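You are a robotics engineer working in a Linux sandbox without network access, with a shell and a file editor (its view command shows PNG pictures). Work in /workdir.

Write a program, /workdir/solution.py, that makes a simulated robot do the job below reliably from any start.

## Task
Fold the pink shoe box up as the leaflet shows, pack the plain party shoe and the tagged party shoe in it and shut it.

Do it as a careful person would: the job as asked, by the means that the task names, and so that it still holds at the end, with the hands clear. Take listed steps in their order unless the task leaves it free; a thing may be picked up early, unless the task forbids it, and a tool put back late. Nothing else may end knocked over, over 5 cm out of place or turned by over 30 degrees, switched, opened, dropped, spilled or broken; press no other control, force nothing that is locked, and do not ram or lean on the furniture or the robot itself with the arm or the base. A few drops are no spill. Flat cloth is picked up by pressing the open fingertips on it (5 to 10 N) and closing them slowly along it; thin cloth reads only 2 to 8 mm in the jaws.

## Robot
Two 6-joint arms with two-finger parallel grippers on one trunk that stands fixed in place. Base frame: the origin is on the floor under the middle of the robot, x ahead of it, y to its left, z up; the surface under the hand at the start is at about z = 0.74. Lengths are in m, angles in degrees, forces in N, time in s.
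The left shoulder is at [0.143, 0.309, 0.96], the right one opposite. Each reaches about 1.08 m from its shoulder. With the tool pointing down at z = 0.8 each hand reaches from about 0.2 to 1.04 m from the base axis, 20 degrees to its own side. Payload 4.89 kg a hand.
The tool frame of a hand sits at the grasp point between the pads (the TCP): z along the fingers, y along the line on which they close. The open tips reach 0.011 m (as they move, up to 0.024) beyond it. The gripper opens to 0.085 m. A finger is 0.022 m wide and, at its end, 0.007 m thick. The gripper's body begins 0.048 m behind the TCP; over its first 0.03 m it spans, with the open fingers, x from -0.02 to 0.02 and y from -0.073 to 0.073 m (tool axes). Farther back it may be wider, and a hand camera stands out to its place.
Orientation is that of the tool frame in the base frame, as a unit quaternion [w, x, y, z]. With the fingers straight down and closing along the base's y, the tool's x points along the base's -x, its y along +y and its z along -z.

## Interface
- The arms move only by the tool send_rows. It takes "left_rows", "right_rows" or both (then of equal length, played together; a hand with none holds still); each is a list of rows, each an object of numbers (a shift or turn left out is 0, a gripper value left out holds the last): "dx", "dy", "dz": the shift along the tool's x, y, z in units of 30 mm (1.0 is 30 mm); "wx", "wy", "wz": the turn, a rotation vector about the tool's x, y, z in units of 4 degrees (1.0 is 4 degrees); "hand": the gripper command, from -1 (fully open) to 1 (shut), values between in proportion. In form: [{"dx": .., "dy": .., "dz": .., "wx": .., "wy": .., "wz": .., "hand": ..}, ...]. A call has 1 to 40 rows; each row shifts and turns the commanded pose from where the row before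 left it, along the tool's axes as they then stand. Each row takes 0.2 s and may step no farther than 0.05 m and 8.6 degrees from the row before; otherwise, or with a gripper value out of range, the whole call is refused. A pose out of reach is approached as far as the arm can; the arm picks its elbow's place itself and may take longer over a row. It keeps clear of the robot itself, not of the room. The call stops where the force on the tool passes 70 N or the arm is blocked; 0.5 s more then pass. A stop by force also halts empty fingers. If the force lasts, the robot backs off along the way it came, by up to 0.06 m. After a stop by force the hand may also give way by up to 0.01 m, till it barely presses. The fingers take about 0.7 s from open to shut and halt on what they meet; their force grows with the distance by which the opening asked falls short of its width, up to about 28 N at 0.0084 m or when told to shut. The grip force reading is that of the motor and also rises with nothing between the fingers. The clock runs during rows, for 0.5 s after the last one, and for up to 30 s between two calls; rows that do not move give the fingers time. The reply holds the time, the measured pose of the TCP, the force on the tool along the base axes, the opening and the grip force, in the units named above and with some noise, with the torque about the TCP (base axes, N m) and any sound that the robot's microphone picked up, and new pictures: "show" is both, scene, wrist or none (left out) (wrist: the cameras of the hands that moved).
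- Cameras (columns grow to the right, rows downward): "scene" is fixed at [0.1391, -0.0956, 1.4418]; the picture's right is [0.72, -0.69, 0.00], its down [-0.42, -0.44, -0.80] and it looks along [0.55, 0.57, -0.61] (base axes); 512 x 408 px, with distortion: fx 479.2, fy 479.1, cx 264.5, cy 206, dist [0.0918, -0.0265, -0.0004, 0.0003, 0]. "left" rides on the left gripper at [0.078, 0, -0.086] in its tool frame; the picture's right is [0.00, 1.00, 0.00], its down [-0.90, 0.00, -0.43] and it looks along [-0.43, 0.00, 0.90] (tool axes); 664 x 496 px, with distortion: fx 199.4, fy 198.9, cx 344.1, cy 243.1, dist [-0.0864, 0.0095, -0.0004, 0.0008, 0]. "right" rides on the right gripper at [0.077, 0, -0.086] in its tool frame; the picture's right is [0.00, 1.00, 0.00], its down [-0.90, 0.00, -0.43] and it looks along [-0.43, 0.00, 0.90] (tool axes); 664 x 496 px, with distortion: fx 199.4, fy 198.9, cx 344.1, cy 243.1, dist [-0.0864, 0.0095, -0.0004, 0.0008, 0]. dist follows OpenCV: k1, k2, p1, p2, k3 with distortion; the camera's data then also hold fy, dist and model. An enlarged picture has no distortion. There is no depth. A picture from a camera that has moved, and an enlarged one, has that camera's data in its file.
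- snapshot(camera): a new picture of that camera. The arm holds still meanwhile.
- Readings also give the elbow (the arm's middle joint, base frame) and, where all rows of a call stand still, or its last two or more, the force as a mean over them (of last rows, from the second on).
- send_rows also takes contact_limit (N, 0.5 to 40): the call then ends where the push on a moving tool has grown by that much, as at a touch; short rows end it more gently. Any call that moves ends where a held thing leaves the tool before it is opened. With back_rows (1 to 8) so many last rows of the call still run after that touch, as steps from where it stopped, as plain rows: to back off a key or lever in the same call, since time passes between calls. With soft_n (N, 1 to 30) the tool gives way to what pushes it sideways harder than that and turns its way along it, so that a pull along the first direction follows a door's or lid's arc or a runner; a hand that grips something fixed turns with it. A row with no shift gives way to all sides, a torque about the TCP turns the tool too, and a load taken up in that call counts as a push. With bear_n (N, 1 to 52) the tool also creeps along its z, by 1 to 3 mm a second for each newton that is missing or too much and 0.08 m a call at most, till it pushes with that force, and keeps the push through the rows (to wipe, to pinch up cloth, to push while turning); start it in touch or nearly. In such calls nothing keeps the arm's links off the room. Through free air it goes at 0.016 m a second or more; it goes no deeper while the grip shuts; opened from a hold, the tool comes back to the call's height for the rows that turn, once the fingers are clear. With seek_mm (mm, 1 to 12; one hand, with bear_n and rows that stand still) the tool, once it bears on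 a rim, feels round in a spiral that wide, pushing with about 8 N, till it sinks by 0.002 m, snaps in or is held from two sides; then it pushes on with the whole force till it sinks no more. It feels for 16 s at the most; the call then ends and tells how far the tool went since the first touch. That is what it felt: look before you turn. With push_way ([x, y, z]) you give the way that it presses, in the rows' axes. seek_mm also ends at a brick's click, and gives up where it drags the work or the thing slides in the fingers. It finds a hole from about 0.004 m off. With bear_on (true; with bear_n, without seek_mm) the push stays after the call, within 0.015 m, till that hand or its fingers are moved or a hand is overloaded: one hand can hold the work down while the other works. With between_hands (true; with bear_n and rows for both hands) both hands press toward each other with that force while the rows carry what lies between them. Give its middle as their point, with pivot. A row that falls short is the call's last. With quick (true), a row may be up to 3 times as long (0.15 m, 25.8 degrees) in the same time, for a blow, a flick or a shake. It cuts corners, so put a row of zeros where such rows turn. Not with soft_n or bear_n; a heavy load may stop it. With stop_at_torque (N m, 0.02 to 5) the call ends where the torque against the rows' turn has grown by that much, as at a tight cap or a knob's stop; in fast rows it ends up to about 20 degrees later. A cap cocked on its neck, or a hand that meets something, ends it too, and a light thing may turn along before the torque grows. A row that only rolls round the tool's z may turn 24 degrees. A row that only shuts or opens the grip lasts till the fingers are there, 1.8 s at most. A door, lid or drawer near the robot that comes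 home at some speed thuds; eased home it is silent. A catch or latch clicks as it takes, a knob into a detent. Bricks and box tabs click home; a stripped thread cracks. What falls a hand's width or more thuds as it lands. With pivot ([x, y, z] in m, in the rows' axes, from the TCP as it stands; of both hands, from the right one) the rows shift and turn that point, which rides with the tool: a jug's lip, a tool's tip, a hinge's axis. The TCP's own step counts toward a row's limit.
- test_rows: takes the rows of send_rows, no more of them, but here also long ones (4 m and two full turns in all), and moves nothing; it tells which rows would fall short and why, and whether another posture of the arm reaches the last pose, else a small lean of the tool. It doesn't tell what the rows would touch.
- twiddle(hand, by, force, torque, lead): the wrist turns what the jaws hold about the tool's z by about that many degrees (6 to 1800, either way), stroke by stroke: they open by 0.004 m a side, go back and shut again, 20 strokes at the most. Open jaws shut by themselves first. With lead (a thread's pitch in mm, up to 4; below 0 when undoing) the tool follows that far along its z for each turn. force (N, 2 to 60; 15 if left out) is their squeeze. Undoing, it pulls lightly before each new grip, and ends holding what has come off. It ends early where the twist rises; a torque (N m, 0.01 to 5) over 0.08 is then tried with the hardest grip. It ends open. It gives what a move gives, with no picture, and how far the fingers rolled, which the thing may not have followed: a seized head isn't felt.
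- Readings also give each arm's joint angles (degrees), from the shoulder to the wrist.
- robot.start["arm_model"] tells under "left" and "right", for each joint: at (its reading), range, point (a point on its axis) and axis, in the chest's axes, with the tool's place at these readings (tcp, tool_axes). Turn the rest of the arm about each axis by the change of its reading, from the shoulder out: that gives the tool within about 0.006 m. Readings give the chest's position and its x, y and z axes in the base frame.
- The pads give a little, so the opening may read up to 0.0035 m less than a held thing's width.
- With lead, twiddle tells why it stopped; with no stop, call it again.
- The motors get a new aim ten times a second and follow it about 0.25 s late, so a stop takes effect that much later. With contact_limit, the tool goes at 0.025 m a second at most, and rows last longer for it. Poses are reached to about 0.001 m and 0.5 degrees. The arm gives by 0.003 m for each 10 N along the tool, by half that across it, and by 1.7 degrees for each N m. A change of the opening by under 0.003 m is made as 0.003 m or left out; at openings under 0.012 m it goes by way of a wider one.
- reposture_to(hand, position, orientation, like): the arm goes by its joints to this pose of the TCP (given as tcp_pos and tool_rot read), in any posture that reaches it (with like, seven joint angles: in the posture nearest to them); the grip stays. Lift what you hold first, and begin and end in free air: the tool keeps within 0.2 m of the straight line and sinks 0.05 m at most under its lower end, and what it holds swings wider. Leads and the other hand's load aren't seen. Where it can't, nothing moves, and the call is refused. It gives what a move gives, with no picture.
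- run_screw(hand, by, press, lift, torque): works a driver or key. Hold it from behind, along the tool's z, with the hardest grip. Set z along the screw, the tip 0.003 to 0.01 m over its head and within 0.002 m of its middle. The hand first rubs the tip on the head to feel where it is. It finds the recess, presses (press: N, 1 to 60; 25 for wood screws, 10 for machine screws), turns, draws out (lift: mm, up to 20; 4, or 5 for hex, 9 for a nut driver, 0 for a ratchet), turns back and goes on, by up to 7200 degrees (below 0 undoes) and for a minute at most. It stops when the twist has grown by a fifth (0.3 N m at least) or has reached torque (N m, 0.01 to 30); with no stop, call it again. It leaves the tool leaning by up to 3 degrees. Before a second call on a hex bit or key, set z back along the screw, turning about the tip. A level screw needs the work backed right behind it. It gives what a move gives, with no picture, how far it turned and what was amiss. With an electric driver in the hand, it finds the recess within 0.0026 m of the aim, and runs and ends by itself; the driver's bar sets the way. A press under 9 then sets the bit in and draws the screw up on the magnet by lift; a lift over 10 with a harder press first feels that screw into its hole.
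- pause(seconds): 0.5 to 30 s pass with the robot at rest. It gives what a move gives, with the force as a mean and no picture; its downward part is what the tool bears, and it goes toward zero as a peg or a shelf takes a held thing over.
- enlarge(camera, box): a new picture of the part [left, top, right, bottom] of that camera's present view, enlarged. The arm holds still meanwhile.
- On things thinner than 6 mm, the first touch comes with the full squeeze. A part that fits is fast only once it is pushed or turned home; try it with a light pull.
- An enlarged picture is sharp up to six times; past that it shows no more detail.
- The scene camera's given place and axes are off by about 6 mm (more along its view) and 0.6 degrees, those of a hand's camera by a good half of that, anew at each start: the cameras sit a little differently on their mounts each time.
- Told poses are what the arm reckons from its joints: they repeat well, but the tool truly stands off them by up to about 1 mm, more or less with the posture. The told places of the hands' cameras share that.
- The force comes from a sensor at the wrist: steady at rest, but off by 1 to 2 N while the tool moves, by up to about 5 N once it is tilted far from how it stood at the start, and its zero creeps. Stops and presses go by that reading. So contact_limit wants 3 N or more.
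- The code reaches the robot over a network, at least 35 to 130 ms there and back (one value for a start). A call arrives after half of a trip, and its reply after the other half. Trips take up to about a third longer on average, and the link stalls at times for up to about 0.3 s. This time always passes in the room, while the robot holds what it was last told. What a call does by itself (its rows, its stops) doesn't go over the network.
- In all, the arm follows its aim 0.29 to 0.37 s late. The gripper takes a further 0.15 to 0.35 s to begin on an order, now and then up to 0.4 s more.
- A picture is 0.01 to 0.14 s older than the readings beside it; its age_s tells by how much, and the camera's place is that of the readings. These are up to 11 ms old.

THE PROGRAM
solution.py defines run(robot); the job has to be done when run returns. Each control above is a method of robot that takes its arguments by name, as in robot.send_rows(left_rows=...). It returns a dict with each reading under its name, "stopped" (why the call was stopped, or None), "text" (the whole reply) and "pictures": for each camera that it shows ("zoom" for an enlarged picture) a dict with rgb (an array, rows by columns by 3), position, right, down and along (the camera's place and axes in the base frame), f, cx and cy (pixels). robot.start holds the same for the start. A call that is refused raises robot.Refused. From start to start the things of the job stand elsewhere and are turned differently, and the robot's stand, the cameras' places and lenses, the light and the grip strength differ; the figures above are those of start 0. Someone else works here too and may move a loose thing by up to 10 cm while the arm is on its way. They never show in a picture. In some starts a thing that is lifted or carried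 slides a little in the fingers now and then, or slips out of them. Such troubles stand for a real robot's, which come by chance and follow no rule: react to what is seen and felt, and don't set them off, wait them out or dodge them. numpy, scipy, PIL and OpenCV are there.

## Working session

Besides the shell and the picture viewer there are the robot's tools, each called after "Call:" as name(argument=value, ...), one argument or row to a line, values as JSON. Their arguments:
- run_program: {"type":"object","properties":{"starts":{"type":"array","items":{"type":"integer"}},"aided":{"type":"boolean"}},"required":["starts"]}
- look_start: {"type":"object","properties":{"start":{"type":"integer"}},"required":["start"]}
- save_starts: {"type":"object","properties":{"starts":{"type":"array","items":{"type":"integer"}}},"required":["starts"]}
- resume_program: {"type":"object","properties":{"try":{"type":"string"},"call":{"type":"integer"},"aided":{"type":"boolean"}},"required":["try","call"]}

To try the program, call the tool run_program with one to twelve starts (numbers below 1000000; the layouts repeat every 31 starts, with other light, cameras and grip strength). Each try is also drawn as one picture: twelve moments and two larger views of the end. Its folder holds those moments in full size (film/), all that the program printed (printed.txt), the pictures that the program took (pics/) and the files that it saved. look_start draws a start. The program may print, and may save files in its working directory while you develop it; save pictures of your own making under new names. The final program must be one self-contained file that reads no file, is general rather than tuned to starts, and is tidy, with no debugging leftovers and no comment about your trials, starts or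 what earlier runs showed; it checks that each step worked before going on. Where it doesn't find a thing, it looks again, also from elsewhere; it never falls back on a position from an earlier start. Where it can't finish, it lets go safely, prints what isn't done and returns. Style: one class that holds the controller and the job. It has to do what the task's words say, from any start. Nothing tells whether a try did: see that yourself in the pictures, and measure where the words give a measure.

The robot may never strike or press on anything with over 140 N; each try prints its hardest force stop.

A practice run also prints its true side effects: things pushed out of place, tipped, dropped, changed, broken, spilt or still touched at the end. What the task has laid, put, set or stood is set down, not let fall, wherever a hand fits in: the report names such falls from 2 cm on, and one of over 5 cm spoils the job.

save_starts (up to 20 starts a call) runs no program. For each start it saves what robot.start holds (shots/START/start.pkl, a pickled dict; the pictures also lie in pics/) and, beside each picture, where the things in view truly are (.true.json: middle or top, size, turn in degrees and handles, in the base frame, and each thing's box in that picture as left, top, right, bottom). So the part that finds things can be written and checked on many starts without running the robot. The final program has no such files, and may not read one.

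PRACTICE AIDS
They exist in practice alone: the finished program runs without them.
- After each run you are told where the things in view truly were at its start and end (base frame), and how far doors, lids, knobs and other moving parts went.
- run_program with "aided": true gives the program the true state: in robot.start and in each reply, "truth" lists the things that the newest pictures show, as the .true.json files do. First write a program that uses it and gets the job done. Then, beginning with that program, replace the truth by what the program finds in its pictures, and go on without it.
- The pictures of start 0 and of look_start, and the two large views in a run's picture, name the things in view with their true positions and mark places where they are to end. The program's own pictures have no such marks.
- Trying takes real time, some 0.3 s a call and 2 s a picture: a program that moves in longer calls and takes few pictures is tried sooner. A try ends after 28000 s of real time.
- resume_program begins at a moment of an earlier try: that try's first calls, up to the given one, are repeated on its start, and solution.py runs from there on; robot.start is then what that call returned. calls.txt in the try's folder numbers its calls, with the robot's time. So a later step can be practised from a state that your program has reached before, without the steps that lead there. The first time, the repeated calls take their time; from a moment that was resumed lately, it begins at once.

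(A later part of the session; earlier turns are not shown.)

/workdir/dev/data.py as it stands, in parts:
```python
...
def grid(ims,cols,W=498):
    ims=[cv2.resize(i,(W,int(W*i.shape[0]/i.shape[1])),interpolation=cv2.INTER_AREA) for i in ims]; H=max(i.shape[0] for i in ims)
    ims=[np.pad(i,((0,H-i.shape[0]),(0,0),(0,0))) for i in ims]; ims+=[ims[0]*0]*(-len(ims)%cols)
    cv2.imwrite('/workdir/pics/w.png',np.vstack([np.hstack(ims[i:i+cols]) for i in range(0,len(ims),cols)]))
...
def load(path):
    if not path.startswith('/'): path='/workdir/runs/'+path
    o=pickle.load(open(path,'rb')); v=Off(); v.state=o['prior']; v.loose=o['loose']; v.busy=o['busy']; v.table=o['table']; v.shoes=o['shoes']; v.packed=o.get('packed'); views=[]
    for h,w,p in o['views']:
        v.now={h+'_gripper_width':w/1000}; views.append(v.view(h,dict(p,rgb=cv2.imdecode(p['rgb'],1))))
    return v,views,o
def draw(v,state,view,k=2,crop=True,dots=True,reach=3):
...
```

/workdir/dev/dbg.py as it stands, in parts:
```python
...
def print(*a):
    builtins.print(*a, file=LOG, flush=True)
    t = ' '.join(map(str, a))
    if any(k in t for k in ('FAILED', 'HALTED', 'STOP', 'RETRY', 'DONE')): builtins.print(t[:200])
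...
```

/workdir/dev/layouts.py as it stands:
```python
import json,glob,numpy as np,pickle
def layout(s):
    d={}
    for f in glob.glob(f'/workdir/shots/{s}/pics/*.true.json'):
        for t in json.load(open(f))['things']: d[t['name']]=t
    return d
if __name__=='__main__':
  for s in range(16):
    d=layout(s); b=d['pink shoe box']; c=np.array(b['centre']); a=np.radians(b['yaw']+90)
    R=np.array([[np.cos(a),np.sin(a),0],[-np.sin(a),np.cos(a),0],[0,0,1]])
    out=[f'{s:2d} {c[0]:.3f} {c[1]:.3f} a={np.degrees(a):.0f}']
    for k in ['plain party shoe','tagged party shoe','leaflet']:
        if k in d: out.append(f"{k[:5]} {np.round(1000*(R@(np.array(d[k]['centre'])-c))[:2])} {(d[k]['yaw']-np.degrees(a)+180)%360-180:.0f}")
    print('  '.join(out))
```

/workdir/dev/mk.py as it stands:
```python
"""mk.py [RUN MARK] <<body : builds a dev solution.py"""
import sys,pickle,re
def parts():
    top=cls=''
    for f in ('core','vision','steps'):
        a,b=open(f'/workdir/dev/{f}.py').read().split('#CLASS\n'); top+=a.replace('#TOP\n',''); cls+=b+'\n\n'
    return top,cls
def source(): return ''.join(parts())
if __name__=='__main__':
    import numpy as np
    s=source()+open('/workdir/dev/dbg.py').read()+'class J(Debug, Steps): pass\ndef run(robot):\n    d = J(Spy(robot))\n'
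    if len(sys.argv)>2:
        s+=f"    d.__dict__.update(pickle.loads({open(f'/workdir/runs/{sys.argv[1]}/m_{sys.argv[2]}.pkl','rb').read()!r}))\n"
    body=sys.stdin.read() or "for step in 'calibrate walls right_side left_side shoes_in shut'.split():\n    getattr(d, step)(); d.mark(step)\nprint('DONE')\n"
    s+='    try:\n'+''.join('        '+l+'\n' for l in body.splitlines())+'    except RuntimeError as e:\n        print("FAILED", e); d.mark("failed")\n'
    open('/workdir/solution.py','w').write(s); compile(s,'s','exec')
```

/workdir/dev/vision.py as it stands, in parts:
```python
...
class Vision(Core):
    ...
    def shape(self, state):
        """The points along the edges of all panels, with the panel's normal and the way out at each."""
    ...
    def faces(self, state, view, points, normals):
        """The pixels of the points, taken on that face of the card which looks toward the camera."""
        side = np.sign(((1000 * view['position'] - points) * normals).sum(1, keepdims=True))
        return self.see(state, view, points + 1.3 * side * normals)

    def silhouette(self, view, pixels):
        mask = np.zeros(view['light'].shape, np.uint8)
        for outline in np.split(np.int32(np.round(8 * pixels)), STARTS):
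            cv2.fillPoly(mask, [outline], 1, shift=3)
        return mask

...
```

Call:
run_program(
  starts=[8,9,12,15],
  aided=true,
)

```text
start 8: the program ran to its end; ended at 721 s after 303 calls; force stops 0; side effects: none; picture: runs/065_start8/film.png
truly, at the start (base frame, m): pink shoe box middle [0.699, -0.057, 0.741], turned -118.0 degrees; plain party shoe middle [0.975, 0.04, 0.76], turned -65.0 degrees; pink shoe box inside top [0.703, -0.059, 0.743], turned -118.0 degrees; tagged party shoe middle [0.603, -0.38, 0.76], turned -39.0 degrees; pink shoe box right inner wall middle [0.6, -0.241, 0.741], turned to 0.0 degrees (shut 90.0, open 0.0); pink shoe box right back ear middle [0.722, -0.224, 0.741], turned to 0.0 degrees (shut 90.0, open 0.0); pink shoe box right wall top middle [0.616, -0.211, 0.741], turned to 0.0 degrees (shut 90.0, open 0.0); pink shoe box right outer wall middle [0.633, -0.181, 0.741], turned to 0.0 degrees (shut 90.0, open 0.0); pink shoe box right lid wing middle [0.819, -0.259, 0.741], turned to 0.0 degrees (shut 90.0, open 0.0); pink shoe box left front ear middle [0.676, 0.11, 0.741], turned to -0.0 degrees (shut 90.0, open 0.0); pink shoe box right front ear middle [0.547, -0.13, 0.741], turned to -0.0 degrees (shut 90.0, open 0.0); pink shoe box left outer wall middle [0.766, 0.066, 0.741], turned to 0.0 degrees (shut 90.0, open 0.0); pink shoe box front wall middle [0.611, -0.01, 0.741], turned to 0.0 degrees (shut 90.0, open 0.0); steel shank middle [0.557, -0.595, 0.779], turned 135.0 degrees; pink shoe box left wall top middle [0.782, 0.097, 0.741], turned to 0.0 degrees (shut 90.0, open 0.0); pink shoe box left inner wall middle [0.798, 0.127, 0.741], turned to 0.0 degrees (shut 90.0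, open 0.0)
truly, at the end (base frame, m): pink shoe box right wall top middle [0.616, -0.175, 0.805], turned to 86.3 degrees (shut 90.0, open 0.0); pink shoe box left wall top middle [0.694, 0.02, 0.805], turned to 86.9 degrees (shut 90.0, open 0.0); pink shoe box right lid wing middle [0.618, -0.168, 0.779], turned to 88.7 degrees (shut 90.0, open 0.0); pink shoe box left lid wing middle [0.691, 0.014, 0.779], turned to 87.9 degrees (shut 90.0, open 0.0); pink shoe box right outer wall middle [0.614, -0.178, 0.773], turned to 89.6 degrees (shut 90.0, open 0.0); pink shoe box right inner wall middle [0.617, -0.172, 0.774], turned to 93.3 degrees (shut 90.0, open 0.0); pink shoe box left outer wall middle [0.695, 0.023, 0.773], turned to 89.6 degrees (shut 90.0, open 0.0); pink shoe box left inner wall middle [0.693, 0.017, 0.774], turned to 93.5 degrees (shut 90.0, open 0.0); pink shoe box lid middle [0.655, -0.078, 0.802], turned to 90.7 degrees (shut 90.0, open 0.0); pink shoe box front wall middle [0.59, -0.052, 0.773], turned to 89.2 degrees (shut 90.0, open 0.0); pink shoe box tuck flap middle [0.593, -0.053, 0.772], turned to 88.9 degrees (shut 90.0, open 0.0); pink shoe box back wall middle [0.718, -0.103, 0.773], turned to 91.2 degrees (shut 90.0, open 0.0); steel shank middle [0.557, -0.595, 0.779], turned 135.0 degrees
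truly, parts that move: pink shoe box right inner wall turns from 90 (shut) to 0 (open) degrees: 0 at the start, 0 to 123.7 on the way, 93.3 at the end; pink shoe box right back ear turns from 90 (shut) to 0 (open) degrees: 0 at the start, -61 to 154.3 on the way, 89.6 at the end; pink shoe box right wall top turns from 90 (shut) to 0 (open) degrees: 0 at the start, 0 to 90.1 on the way, 86.3 at the end; pink shoe box right outer wall turns from 90 (shut) to 0 (open) degrees: 0 at the start, 0 to 91 on the way, 89.6 at the end; pink shoe box right lid wing turns from 90 (shut) to 0 (open) degrees: 0 at the start, 0 to 95.1 on the way, 88.7 at the end; pink shoe box left front ear turns from 90 (shut) to 0 (open) degrees: -0 at the start, -53.5 to 160.1 on the way, 89.6 at the end; pink shoe box right front ear turns from 90 (shut) to 0 (open) degrees: -0 at the start, -53.5 to 158.1 on the way, 89.6 at the end; pink shoe box left outer wall turns from 90 (shut) to 0 (open) degrees: 0 at the start, -0.1 to 90.6 on the way, 89.6 at the end
[217] down |l [-4 8 27] F[0 1 1] w45.6 STOP in row 10 (left hand): the force on the tool changed by as much as was asked; the commanded pose now lies on the row's line, as far along as the tool got
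DONE

start 9: the program ran to its end; ended at 744 s after 323 calls; force stops 0; side effects: none; picture: runs/065_start9/film.png
truly, at the start (base frame, m): pink shoe box middle [0.675, -0.14, 0.742], turned -149.0 degrees; plain party shoe middle [0.974, -0.115, 0.76], turned -48.0 degrees; pink shoe box inside top [0.677, -0.143, 0.743], turned -149.0 degrees; tagged party shoe middle [0.6, -0.448, 0.76], turned -38.0 degrees; pink shoe box front wall middle [0.623, -0.054, 0.742], turned to 0.0 degrees (shut 90.0, open 0.0); pink shoe box left front ear middle [0.74, 0.016, 0.742], turned to -0.0 degrees (shut 90.0, open 0.0); pink shoe box right lid wing middle [0.676, -0.374, 0.742], turned to 0.0 degrees (shut 90.0, open 0.0); pink shoe box right front ear middle [0.507, -0.125, 0.742], turned to 0.0 degrees (shut 90.0, open 0.0); pink shoe box right back ear middle [0.61, -0.295, 0.742], turned to 0.0 degrees (shut 90.0, open 0.0); steel shank middle [0.557, -0.666, 0.779], turned 135.0 degrees; pink shoe box right inner wall middle [0.496, -0.248, 0.742], turned to 0.0 degrees (shut 90.0, open 0.0); pink shoe box right wall top middle [0.525, -0.23, 0.742], turned to 0.0 degrees (shut 90.0, open 0.0); pink shoe box lid middle [0.778, -0.31, 0.742], turned to -0.0 degrees (shut 90.0, open 0.0); pink shoe box left outer wall middle [0.794, -0.067, 0.742], turned to -0.0 degrees (shut 90.0, open 0.0); pink shoe box right outer wall middle [0.555, -0.212, 0.742], turned to 0.0 degrees (shut 90.0, open 0.0); pink shoe box tuck flap middle [0.827, -0.392, 0.741], turned to 0.0 degrees (shut 90.0, open 0.0)
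truly, at the end (base frame, m): pink shoe box right wall top middle [0.631, -0.214, 0.805], turned to 84.4 degrees (shut 90.0, open 0.0); pink shoe box left wall top middle [0.712, -0.019, 0.805], turned to 84.6 degrees (shut 90.0, open 0.0); pink shoe box right lid wing middle [0.633, -0.206, 0.78], turned to 88.9 degrees (shut 90.0, open 0.0); pink shoe box left lid wing middle [0.708, -0.026, 0.78], turned to 88.3 degrees (shut 90.0, open 0.0); pink shoe box right outer wall middle [0.63, -0.217, 0.773], turned to 89.6 degrees (shut 90.0, open 0.0); pink shoe box right inner wall middle [0.632, -0.21, 0.774], turned to 95.0 degrees (shut 90.0, open 0.0); pink shoe box left outer wall middle [0.713, -0.016, 0.773], turned to 89.6 degrees (shut 90.0, open 0.0); pink shoe box left inner wall middle [0.71, -0.023, 0.774], turned to 95.5 degrees (shut 90.0, open 0.0); pink shoe box lid middle [0.671, -0.117, 0.803], turned to 89.7 degrees (shut 90.0, open 0.0); pink shoe box tuck flap middle [0.61, -0.091, 0.774], turned to 90.0 degrees (shut 90.0, open 0.0); pink shoe box front wall middle [0.607, -0.09, 0.773], turned to 89.2 degrees (shut 90.0, open 0.0)
truly, parts that move: pink shoe box front wall turns from 90 (shut) to 0 (open) degrees: 0 at the start, 0 to 151.3 on the way, 89.2 at the end; pink shoe box left front ear turns from 90 (shut) to 0 (open) degrees: -0 at the start, -45.9 to 158.2 on the way, 89.6 at the end; pink shoe box right lid wing turns from 90 (shut) to 0 (open) degrees: 0 at the start, -0.5 to 94.5 on the way, 88.9 at the end; pink shoe box right front ear turns from 90 (shut) to 0 (open) degrees: 0 at the start, -45.9 to 158.4 on the way, 89.6 at the end; pink shoe box right back ear turns from 90 (shut) to 0 (open) degrees: 0 at the start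, -52.2 to 151.9 on the way, 89.6 at the end; pink shoe box right inner wall turns from 90 (shut) to 0 (open) degrees: 0 at the start, 0 to 121.7 on the way, 95 at the end; pink shoe box right wall top turns from 90 (shut) to 0 (open) degrees: 0 at the start, 0 to 88.3 on the way, 84.4 at the end; pink shoe box lid turns from 90 (shut) to 0 (open) degrees: -0 at the start, -0.4 to 89.7 on the way, 89.7 at the end
DONE

start 12: the program ran to its end; ended at 739 s after 301 calls; force stops 0; side effects: none; picture: runs/065_start12/film.png
truly, at the start (base frame, m): pink shoe box middle [0.664, 0.011, 0.741], turned -156.0 degrees; plain party shoe middle [1.017, -0.013, 0.76], turned -18.0 degrees; pink shoe box inside top [0.666, 0.007, 0.743], turned -156.0 degrees; tagged party shoe middle [0.543, -0.284, 0.76], turned -48.0 degrees; pink shoe box front wall middle [0.624, 0.103, 0.741], turned to 0.0 degrees (shut 90.0, open 0.0); pink shoe box right front ear middle [0.5, 0.047, 0.741], turned to -0.0 degrees (shut 90.0, open 0.0); steel shank middle [0.557, -0.524, 0.779], turned 135.0 degrees; leather sole middle [0.473, -0.552, 0.782], turned 135.0 degrees; pink shoe box right lid wing middle [0.635, -0.222, 0.741], turned to 0.0 degrees (shut 90.0, open 0.0); pink shoe box left front ear middle [0.748, 0.157, 0.741], turned to -0.0 degrees (shut 90.0, open 0.0); pink shoe box right outer wall middle [0.536, -0.046, 0.741], turned to 0.0 degrees (shut 90.0, open 0.0); sole rest middle [0.491, -0.534, 0.77], turned 135.0 degrees; pink shoe box tuck flap middle [0.783, -0.259, 0.741], turned to -0.0 degrees (shut 90.0, open 0.0); pink shoe box right wall top middle [0.504, -0.06, 0.741], turned to 0.0 degrees (shut 90.0, open 0.0); pink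 shoe box right inner wall middle [0.473, -0.074, 0.741], turned to 0.0 degrees (shut 90.0, open 0.0); pink shoe box lid middle [0.745, -0.172, 0.741], turned to -0.0 degrees (shut 90.0, open 0.0)
truly, at the end (base frame, m): pink shoe box right wall top middle [0.578, -0.131, 0.805], turned to 84.1 degrees (shut 90.0, open 0.0); pink shoe box left wall top middle [0.666, 0.061, 0.805], turned to 86.7 degrees (shut 90.0, open 0.0); pink shoe box right lid wing middle [0.58, -0.123, 0.779], turned to 88.4 degrees (shut 90.0, open 0.0); pink shoe box right outer wall middle [0.577, -0.134, 0.773], turned to 89.6 degrees (shut 90.0, open 0.0); pink shoe box left lid wing middle [0.662, 0.055, 0.779], turned to 87.9 degrees (shut 90.0, open 0.0); pink shoe box right inner wall middle [0.58, -0.127, 0.774], turned to 95.9 degrees (shut 90.0, open 0.0); pink shoe box left outer wall middle [0.667, 0.064, 0.773], turned to 89.6 degrees (shut 90.0, open 0.0); pink shoe box left inner wall middle [0.664, 0.058, 0.774], turned to 93.6 degrees (shut 90.0, open 0.0); pink shoe box lid middle [0.622, -0.035, 0.803], turned to 90.2 degrees (shut 90.0, open 0.0); pink shoe box tuck flap middle [0.561, -0.007, 0.773], turned to 89.4 degrees (shut 90.0, open 0.0); pink shoe box front wall middle [0.559, -0.006, 0.773], turned to 89.1 degrees (shut 90.0, open 0.0); pink shoe box back wall middle [0.684, -0.063, 0.773], turned to 91.2 degrees (shut 90.0, open 0.0); steel shank middle [0.557, -0.524, 0.779], turned 135.0 degrees; leather sole middle [0.473, -0.552, 0.782], turned 135.0 degrees
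truly, parts that move: pink shoe box front wall turns from 90 (shut) to 0 (open) degrees: 0 at the start, 0 to 153 on the way, 89.1 at the end; pink shoe box right front ear turns from 90 (shut) to 0 (open) degrees: -0 at the start, -52.1 to 158.5 on the way, 89.6 at the end; pink shoe box right lid wing turns from 90 (shut) to 0 (open) degrees: 0 at the start, -0.6 to 93.8 on the way, 88.4 at the end; pink shoe box left front ear turns from 90 (shut) to 0 (open) degrees: -0 at the start, -52.1 to 160.3 on the way, 89.6 at the end; pink shoe box right outer wall turns from 90 (shut) to 0 (open) degrees: 0 at the start, -0.1 to 90.7 on the way, 89.6 at the end; pink shoe box tuck flap turns from 90 (shut) to 0 (open) degrees: -0 at the start, -1.4 to 120.6 on the way, 89.4 at the end; pink shoe box right wall top turns from 90 (shut) to 0 (open) degrees: 0 at the start, 0 to 88.2 on the way, 84.1 at the end; pink shoe box right inner wall turns from 90 (shut) to 0 (open) degrees: 0 at the start, 0 to 124.1 on the way, 95.9 at the end
DONE

start 15: the program ran to its end; ended at 719 s after 302 calls; force stops 0; side effects: none; picture: runs/065_start15/film.png
truly, at the start (base frame, m): pink shoe box middle [0.63, 0.035, 0.741], turned -120.0 degrees; plain party shoe middle [0.991, 0.069, 0.76], turned -43.0 degrees; pink shoe box inside top [0.633, 0.033, 0.743], turned -120.0 degrees; tagged party shoe middle [0.577, -0.283, 0.76], turned -68.0 degrees; steel shank middle [0.522, -0.489, 0.779], turned 135.0 degrees; pink shoe box left front ear middle [0.613, 0.202, 0.741], turned to -0.0 degrees (shut 90.0, open 0.0); pink shoe box front wall middle [0.543, 0.085, 0.741], turned to 0.0 degrees (shut 90.0, open 0.0); leather sole middle [0.438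, -0.516, 0.782], turned 135.0 degrees; pink shoe box right lid wing middle [0.742, -0.171, 0.741], turned to 0.0 degrees (shut 90.0, open 0.0); pink shoe box left outer wall middle [0.7, 0.155, 0.741], turned to 0.0 degrees (shut 90.0, open 0.0); pink shoe box right back ear middle [0.646, -0.133, 0.741], turned to 0.0 degrees (shut 90.0, open 0.0); pink shoe box right inner wall middle [0.524, -0.146, 0.741], turned to 0.0 degrees (shut 90.0, open 0.0); pink shoe box left wall top middle [0.718, 0.186, 0.741], turned to 0.0 degrees (shut 90.0, open 0.0); sole rest middle [0.456, -0.499, 0.77], turned 135.0 degrees; pink shoe box left inner wall middle [0.735, 0.215, 0.741], turned to 0.0 degrees (shut 90.0, open 0.0); pink shoe box right wall top middle [0.541, -0.116, 0.741], turned to 0.0 degrees (shut 90.0, open 0.0)
truly, at the end (base frame, m): pink shoe box middle [0.597, -0.021, 0.741], turned -112.0 degrees; pink shoe box right wall top middle [0.558, -0.119, 0.805], turned to 87.0 degrees (shut 90.0, open 0.0); pink shoe box left wall top middle [0.636, 0.076, 0.805], turned to 85.6 degrees (shut 90.0, open 0.0); pink shoe box right lid wing middle [0.559, -0.111, 0.78], turned to 88.2 degrees (shut 90.0, open 0.0); pink shoe box right outer wall middle [0.556, -0.122, 0.773], turned to 89.6 degrees (shut 90.0, open 0.0); pink shoe box left lid wing middle [0.632, 0.07, 0.78], turned to 87.9 degrees (shut 90.0, open 0.0); pink shoe box right inner wall middle [0.559, -0.116, 0.774], turned to 93.1 degrees (shut 90.0, open 0.0); pink shoe box left outer wall middle [0.637, 0.08, 0.773], turned to 89.6 degrees (shut 90.0, open 0.0); pink shoe box left inner wall middle [0.635, 0.073, 0.774], turned to 94.8 degrees (shut 90.0, open 0.0); pink shoe box lid middle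 [0.597, -0.021, 0.803], turned to 89.8 degrees (shut 90.0, open 0.0); pink shoe box tuck flap middle [0.535, 0.004, 0.774], turned to 89.9 degrees (shut 90.0, open 0.0); pink shoe box front wall middle [0.532, 0.005, 0.773], turned to 89.2 degrees (shut 90.0, open 0.0); pink shoe box back wall middle [0.66, -0.047, 0.773], turned to 91.2 degrees (shut 90.0, open 0.0); steel shank middle [0.522, -0.489, 0.779], turned 135.0 degrees; leather sole middle [0.438, -0.516, 0.782], turned 135.0 degrees; sole rest middle [0.456, -0.499, 0.77], turned 135.0 degrees
truly, parts that move: pink shoe box left front ear turns from 90 (shut) to 0 (open) degrees: -0 at the start, -47.1 to 159.8 on the way, 89.6 at the end; pink shoe box front wall turns from 90 (shut) to 0 (open) degrees: 0 at the start, 0 to 151.6 on the way, 89.2 at the end; pink shoe box right lid wing turns from 90 (shut) to 0 (open) degrees: 0 at the start, -0.4 to 94.1 on the way, 88.2 at the end; pink shoe box left outer wall turns from 90 (shut) to 0 (open) degrees: 0 at the start, 0 to 90.5 on the way, 89.6 at the end; pink shoe box right back ear turns from 90 (shut) to 0 (open) degrees: 0 at the start, -53.9 to 152.7 on the way, 89.6 at the end; pink shoe box right inner wall turns from 90 (shut) to 0 (open) degrees: 0 at the start, 0 to 124.1 on the way, 93.1 at the end; pink shoe box left wall top turns from 90 (shut) to 0 (open) degrees: 0 at the start, -0.8 to 90.1 on the way, 85.6 at the end; pink shoe box left inner wall turns from 90 (shut) to 0 (open) degrees: 0 at the start, 0 to 131.8 on the way, 94.8 at the end
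[216] down |l [-5 8 21] F[-1 -1 1] w40.7 STOP in row 10 (left hand): the force on the tool changed by as much as was asked; the commanded pose now lies on the row's line, as far along as the tool got
DONE
```

```bash
cd /workdir/runs; for r in 065_*; do echo == $r; grep -E "NEAR|pressed|stance|fetched|down|   S|excess|RETRY|arrange" $r/log.txt | cut -c1-170; done; grep -h pressed 06[34]*/log.txt | cut -c1-110 | awk '{print $3}' | sort | uniq -c
```

```text
== 065_start12
arrange (630, 10, -45) [663.7  11.3 -66.8] -28.0 -> [636.7   5.3 -45. ] -0.1
arrange (630, 10, -45) [635.9   5.  -45.3] -0.1 -> [635.9   5.  -45.3] -0.1
arrange (640, 0, -46) [634.   11.7 -44.3] -3.1 -> [640.   -0.3 -45.8] -0.0
arrange (640, 0, -46) [638.4   1.3 -46. ] -0.0 -> [641.4   1.3 -46. ] -0.0
[133] pressed 2 |r [ 36 -105 14] F[ 1 -7 40] w9.7 ## heard: click, click
arrange (590, -20, -22) [637.4   2.8 -46.2] -18.6 -> [598.4 -30.2 -22.2] -0.2
arrange (590, -20, -22) [599.9 -29.2 -22.3] -0.2 -> [599.9 -29.2 -22.3] -0.2
[187] pressed 2 |l [ 37 106 14] F[-5 0 39] w9.7 ## heard: click, click
arrange (620, 0, -42) [597.3 -23.  -22.1] -16.2 -> [624.3  -5.  -42.4] -0.1
arrange (620, 0, -42) [623.3  -4.7 -42.6] -0.2 -> [626.3  -4.7 -41.8] -0.1
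stance 40 0
[210] fetched |l [287 260 17] F[ 1 -1 -0] w40.7
[215] down |l [-3 8 20] F[-1 2 1] w40.7
   S  plain[-5. -0. 23.] h-90 t0 z[0.743, 0.783] tagge[ 158. -244.   20.] h5 t0 z[0.74, 0.78]
stance 0 0
[237] fetched |r [ 146 -241 18] F[ 0 0 -0] w45.6
[242] down |r [-29 -6 33] F[ 0 1 -1] w45.6 err[0 2 5]
   S  plain[36.  1. 23.] h-85 t0 z[0.743, 0.783] tagge[-31.   4.  23.] h90 t0 z[0.743, 0.783]
arrange (575, -10, -22) [649.2 -15.1 -53.1] -31.3 -> [601.2 -27.1 -22.3] -0.9
arrange (575, -10, -22) [602.4 -26.6 -22.8] -0.9 -> [602.4 -26.6 -22. ] -0.9
excess 28
== 065_start15
arrange (630, 10, -45) [630.4  32.8 -30.2] -157.4 -> [648.4  62.8 -23.5] -83.2
arrange (630, 10, -45) [645.7  63.3 -23.7] -84.4 -> [648.7  63.3 -23.7] -83.2
arrange (640, 0, -46) [638.4  72.6 -21.6] -176.1 -> [716.4  36.6 -16.3] -31.3
arrange (640, 0, -46) [715.1  37.6 -16.2] -31.5 -> [718.1  37.6 -17. ] -31.1
[133] pressed 2 |r [ 36 -105 14] F[-2 -3 40] w9.7 ## heard: click, click
arrange (590, -20, -22) [708.8  36.2 -16.4] -178.7 -> [609.8   6.2 -23.1] -1.0
arrange (590, -20, -22) [610.4   6.4 -22.4] -1.1 -> [607.4   6.4 -23.9] -1.0
[188] pressed 2 |l [ 37 106 13] F[-5 1 41] w9.7 ## heard: click, click
arrange (620, 0, -42) [607.3  10.3 -21.1] -83.1 -> [652.3  34.3 -42.1] -1.9
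arrange (620, 0, -42) [652.3  35.2 -41.4] -1.9 -> [652.3  35.2 -42.2] -1.9
stance 30 0
[211] fetched |l [224 252 18] F[-1 -3 3] w40.7
[216] down |l [-5 8 21] F[-1 -1 1] w40.7 STOP in row 10 (left hand): the force on the tool changed by as much as was asked; the commanded pose now lies on the row's line,
   S  plain[-8.  1. 23.] h-89 t0 z[0.743, 0.783] tagge[ 154. -288.   20.] h-27 t0 z[0.74, 0.78]
stance 0 0
[238] fetched |r [ 137 -282 18] F[-0 0 0] w44.4
[243] down |r [-28 -7 28] F[-0 0 -0] w44.4
   S  plain[33.  3. 23.] h-82 t0 z[0.743, 0.783] tagge[-30.   3.  23.] h88 t0 z[0.743, 0.783]
arrange (575, -10, -22) [657.7  28.5 -41.3] -17.1 -> [573.7 -10.5 -21.8] -0.0
arrange (575, -10, -22) [575.5 -11.  -21.5] -0.0 -> [575.5 -11.  -22.2] -0.0
excess 0
== 065_start8
arrange (630, 10, -45) [702.1 -58.9 -28.6] -39.5 -> [642.1 -58.9 -45.1] -4.0
arrange (630, 10, -45) [640.3 -58.1 -45.5] -4.2 -> [664.3 -34.1 -44.8] -2.7
arrange (640, 0, -46) [637.6 -50.6 -44.7] -10.0 -> [649.6 -50.6 -46.2] -2.2
arrange (640, 0, -46) [647.8 -50.5 -46.7] -2.4 -> [662.8 -38.5 -45.9] -1.6
[134] pressed 2 |r [ 35 -105 14] F[-1 -6 40] w9.5 ## heard: click, click
arrange (590, -20, -22) [644.7 -48.5 -47.2] -23.6 -> [629.7 -69.5 -21.7] -3.5
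arrange (590, -20, -22) [630.  -69.2 -21.9] -3.5 -> [630.  -69.2 -21.9] -3.5
[189] pressed 2 |l [ 37 107 14] F[-6 5 39] w9.5 ## heard: click, click
arrange (620, 0, -42) [626.2 -63.  -22. ] -21.3 -> [638.2 -63.  -42.3] -3.5
arrange (620, 0, -42) [638.2 -63.2 -42.5] -3.5 -> [638.2 -63.2 -41.8] -3.5
stance 20 15
[212] fetched |l [176 309 18] F[-1 2 -1] w45.6
[217] down |l [-4 8 27] F[0 1 1] w45.6 STOP in row 10 (left hand): the force on the tool changed by as much as was asked; the commanded pose now lies on the row's line, a
   S  plain[-12.   2.  23.] h-90 t0 z[0.743, 0.783] tagge[ 188. -257.   20.] h4 t0 z[0.74, 0.78]
stance 0 0
[239] fetched |r [ 173 -255 18] F[-0 -0 0] w45.2
[244] down |r [-28 -8 28] F[-0 -1 -1] w45.2
   S  plain[34.  5. 23.] h-81 t0 z[0.743, 0.783] tagge[-29.   2.  23.] h91 t0 z[0.743, 0.783]
arrange (575, -10, -22) [642.3 -69.5 -42.8] -18.5 -> [630.3 -69.5 -21.8] -5.5
arrange (575, -10, -22) [631.9 -70.9 -22. ] -5.7 -> [628.9 -70.9 -22. ] -5.5
excess 0
== 065_start9
arrange (630, 10, -45) [ 675.1 -141.3  -59. ] -51.1 -> [675.1 -90.3 -44.7] -10.4
arrange (630, 10, -45) [674.8 -89.5 -44.9] -10.6 -> [677.8 -89.5 -44.9] -10.5
arrange (640, 0, -46) [670.5 -78.7 -43.1] -24.4 -> [688.5 -78.7 -43.1] -7.3
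arrange (640, 0, -46) [688.7 -78.  -42.7] -7.4 -> [688.7 -78.  -42.7] -7.4
[133] pressed 2 |r [ 36 -104 14] F[-1 -4 39] w9.5 ## heard: click, click
arrange (590, -20, -22) [686.6 -76.3 -42.6] -225.6 -> [ 653.6 -112.3  -22.4] -10.5
arrange (590, -20, -22) [ 653.2 -112.2  -22.2] -10.6 -> [ 656.2 -109.2  -22.2] -10.5
[187] pressed 2 |l [ 38 105 15] F[-3 2 39] w9.5 ## heard: click, click
arrange (620, 0, -42) [ 648.9 -107.9  -21.4] -34.0 -> [ 639.9 -125.9  -19.9] -29.4
arrange (620, 0, -42) [ 638.6 -124.6  -19.8] -29.4 -> [ 635.6 -130.6  -30.3] -18.1
arrange (620, 0, -42) [ 635.  -129.9  -29.9] -18.7 -> [ 662.  -105.9  -42.6] -10.6
stance 45 0
[232] fetched |l [226 207 16] F[-0 2 -0] w39.9
[237] down |l [-5 7 20] F[-1 3 -2] w39.6
   S  plain[-9. -4. 23.] h-89 t0 z[0.743, 0.783] tagge[ 184. -296.   20.] h4 t0 z[0.74, 0.78]
stance 0 0
[259] fetched |r [ 184 -284 18] F[ 0 0 -0] w45.2
[264] down |r [-28 -7 28] F[ 1 0 -0] w42.0
   S  plain[36. -1. 23.] h-86 t0 z[0.743, 0.783] tagge[-30.   4.  23.] h89 t0 z[0.743, 0.783]
arrange (575, -10, -22) [ 661.8 -111.2  -44.6] -28.7 -> [ 655.8 -111.2  -22.1] -13.8
arrange (575, -10, -22) [ 656.  -111.6  -21.9] -13.8 -> [ 656.  -111.6  -21.9] -13.8
excess 1
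     18 2
```

View /workdir/runs/065_start12/film.png

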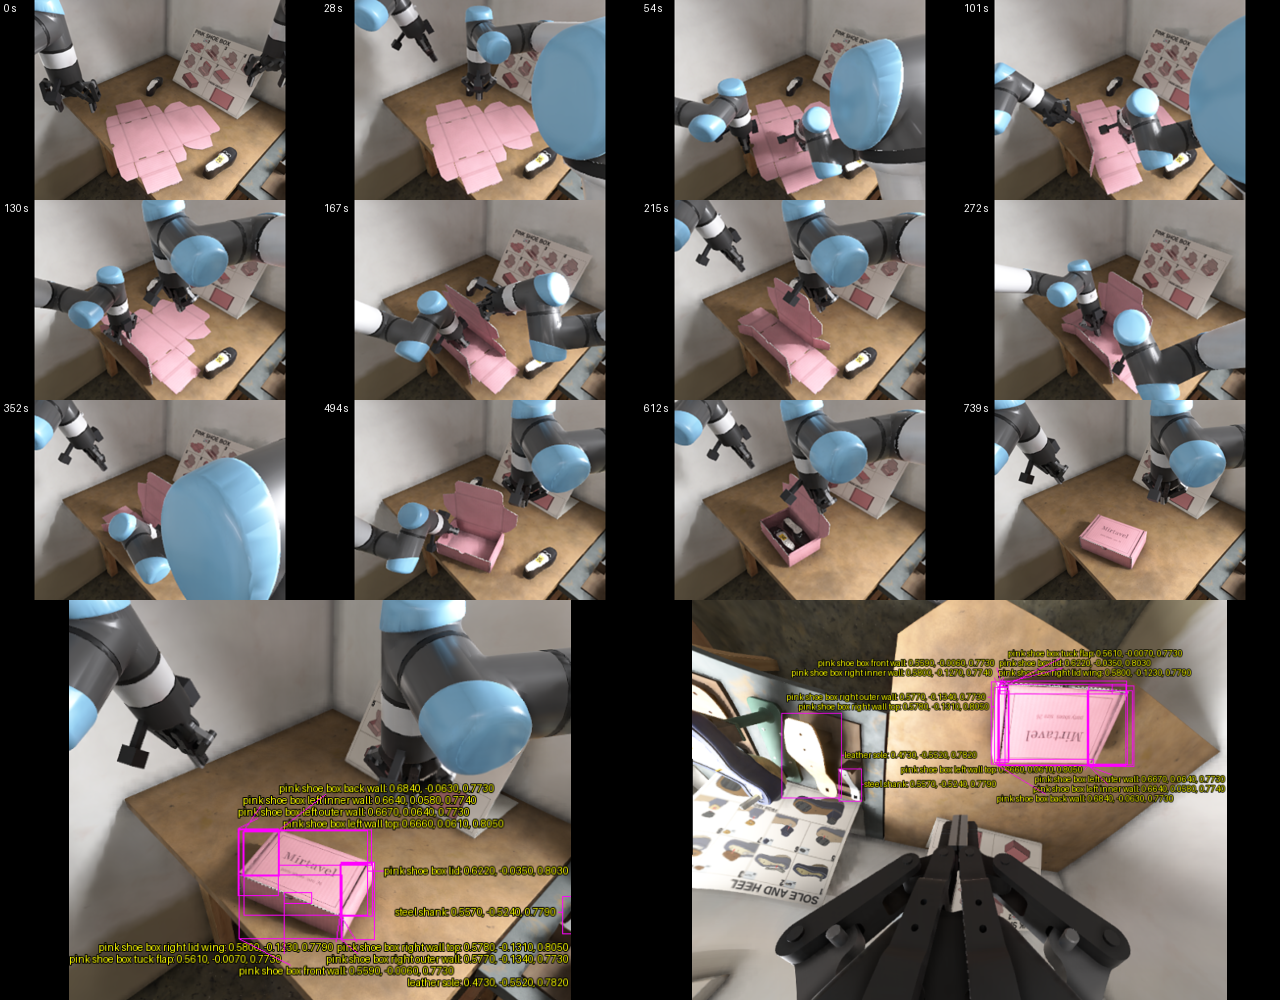

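```bash
cd /workdir/dev; cat t12.py; ls ../runs/065_start12/b_* | tail -2; python3 - <<'EOF'
from data import *
f=sorted(glob.glob('/workdir/runs/065_start12/b_*.pkl'))[-1]
v,views,o=load(f)
flaps = {'lid': 90, 'tuck': 90, 'left wing': 88, 'right wing': 88}
st={**o['state'],**flaps}; ims=[]
print({k:round(o['state'][k],1) for k in flaps}, {k:o['truth'].get(k) for k in flaps})
P,N,_=v.shape(st)
for w in views:
    b=cv2.distanceTransform(1-v.silhouette(w,v.faces(st,w,P,N)),cv2.DIST_L2,3)
    m=(b>2)&(b<12)&(w['evidence']>0); print(m.sum())
    w2=dict(w,rgb=w['rgb'].copy()); w2['rgb'][m]=(0,255,0)
    ims.append(draw(v,st,w2,4,dots=False))
grid(ims,2,700)
EOF
```

```text
from data import *
for run in sys.argv[1:]:
    f=sorted(glob.glob(f'/workdir/runs/{run}/b_*.pkl'))[-1]
    v,views,o=load(f); fl={'lid': 90, 'tuck': 90, 'left wing': 88, 'right wing': 88}; v.expect(fl); v.state=v.locate(views,list(fl))
    print(f[14:],v.excess({**v.state,**fl},views))
../runs/065_start12/b_282.pkl
../runs/065_start12/b_300.pkl
{'lid': np.float64(87.2), 'tuck': np.float64(81.7), 'left wing': np.float64(88.6), 'right wing': np.float64(61.9)} {'lid': None, 'tuck': None, 'left wing': 87.9, 'right wing': 88.4}
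0
28
```

View /workdir/pics/w.png

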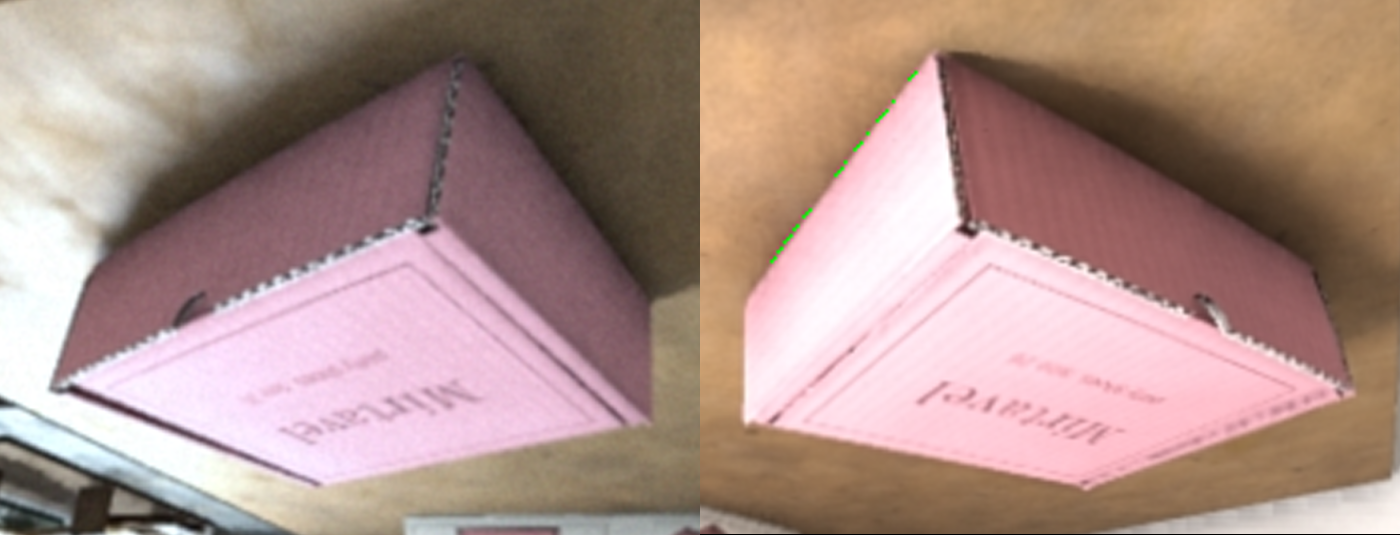

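```bash
cd /workdir/dev; python3 - <<'EOF'
from data import *
flaps = {'lid': 90, 'tuck': 90, 'left wing': 88, 'right wing': 88}
for run in ['065_start12','065_start9','065_start8','065_start15','064_start36','064_start11','064_start13','064_start14','063_start3','063_start6','063_start7']:
    f=sorted(glob.glob(f'/workdir/runs/{run}/b_*.pkl'))[-1]
    v,views,o=load(f)
    st={**o['state'],**flaps}; P,N,_=v.shape(st)
    B=[cv2.distanceTransform(1-v.silhouette(w,v.faces(st,w,P,N)),cv2.DIST_L2,3) for w in views]
    print(run,[sum(int(((b>m)&(b<12)&(w['evidence']>0)).sum()) for b,w in zip(B,views)) for m in (1.5,2,2.5,3)], round(o['state']['lid'],1))
for lid in (88,87,86,85,83,80,70):
    s2={**st,'lid':lid}; P2,N2,_=v.shape(s2)
    print(lid,[sum(int(((b>m)&(b<12)&(v.silhouette(w,v.faces(s2,w,P2,N2))>0)).sum()) for b,w in zip(B,views)) for m in (1.5,2,2.5,3)])
EOF
```

```text
065_start12 [43, 28, 1, 0] 87.2
065_start9 [3, 1, 0, 0] 93.8
065_start8 [2, 0, 0, 0] 87.5
065_start15 [0, 0, 0, 0] 86.9
064_start36 [0, 0, 0, 0] 87.3
064_start11 [1, 0, 0, 0] 99.2
064_start13 [8, 1, 0, 0] 87.2
064_start14 [0, 0, 0, 0] 87.4
063_start3 [0, 0, 0, 0] 87.2
063_start6 [0, 0, 0, 0] 87.4
063_start7 [0, 0, 0, 0] 106.9
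88 [0, 0, 0, 0]
87 [14, 0, 0, 0]
86 [92, 54, 38, 11]
85 [188, 135, 112, 71]
83 [427, 359, 323, 263]
80 [809, 729, 686, 612]
70 [1390, 1292, 1237, 1141]
```

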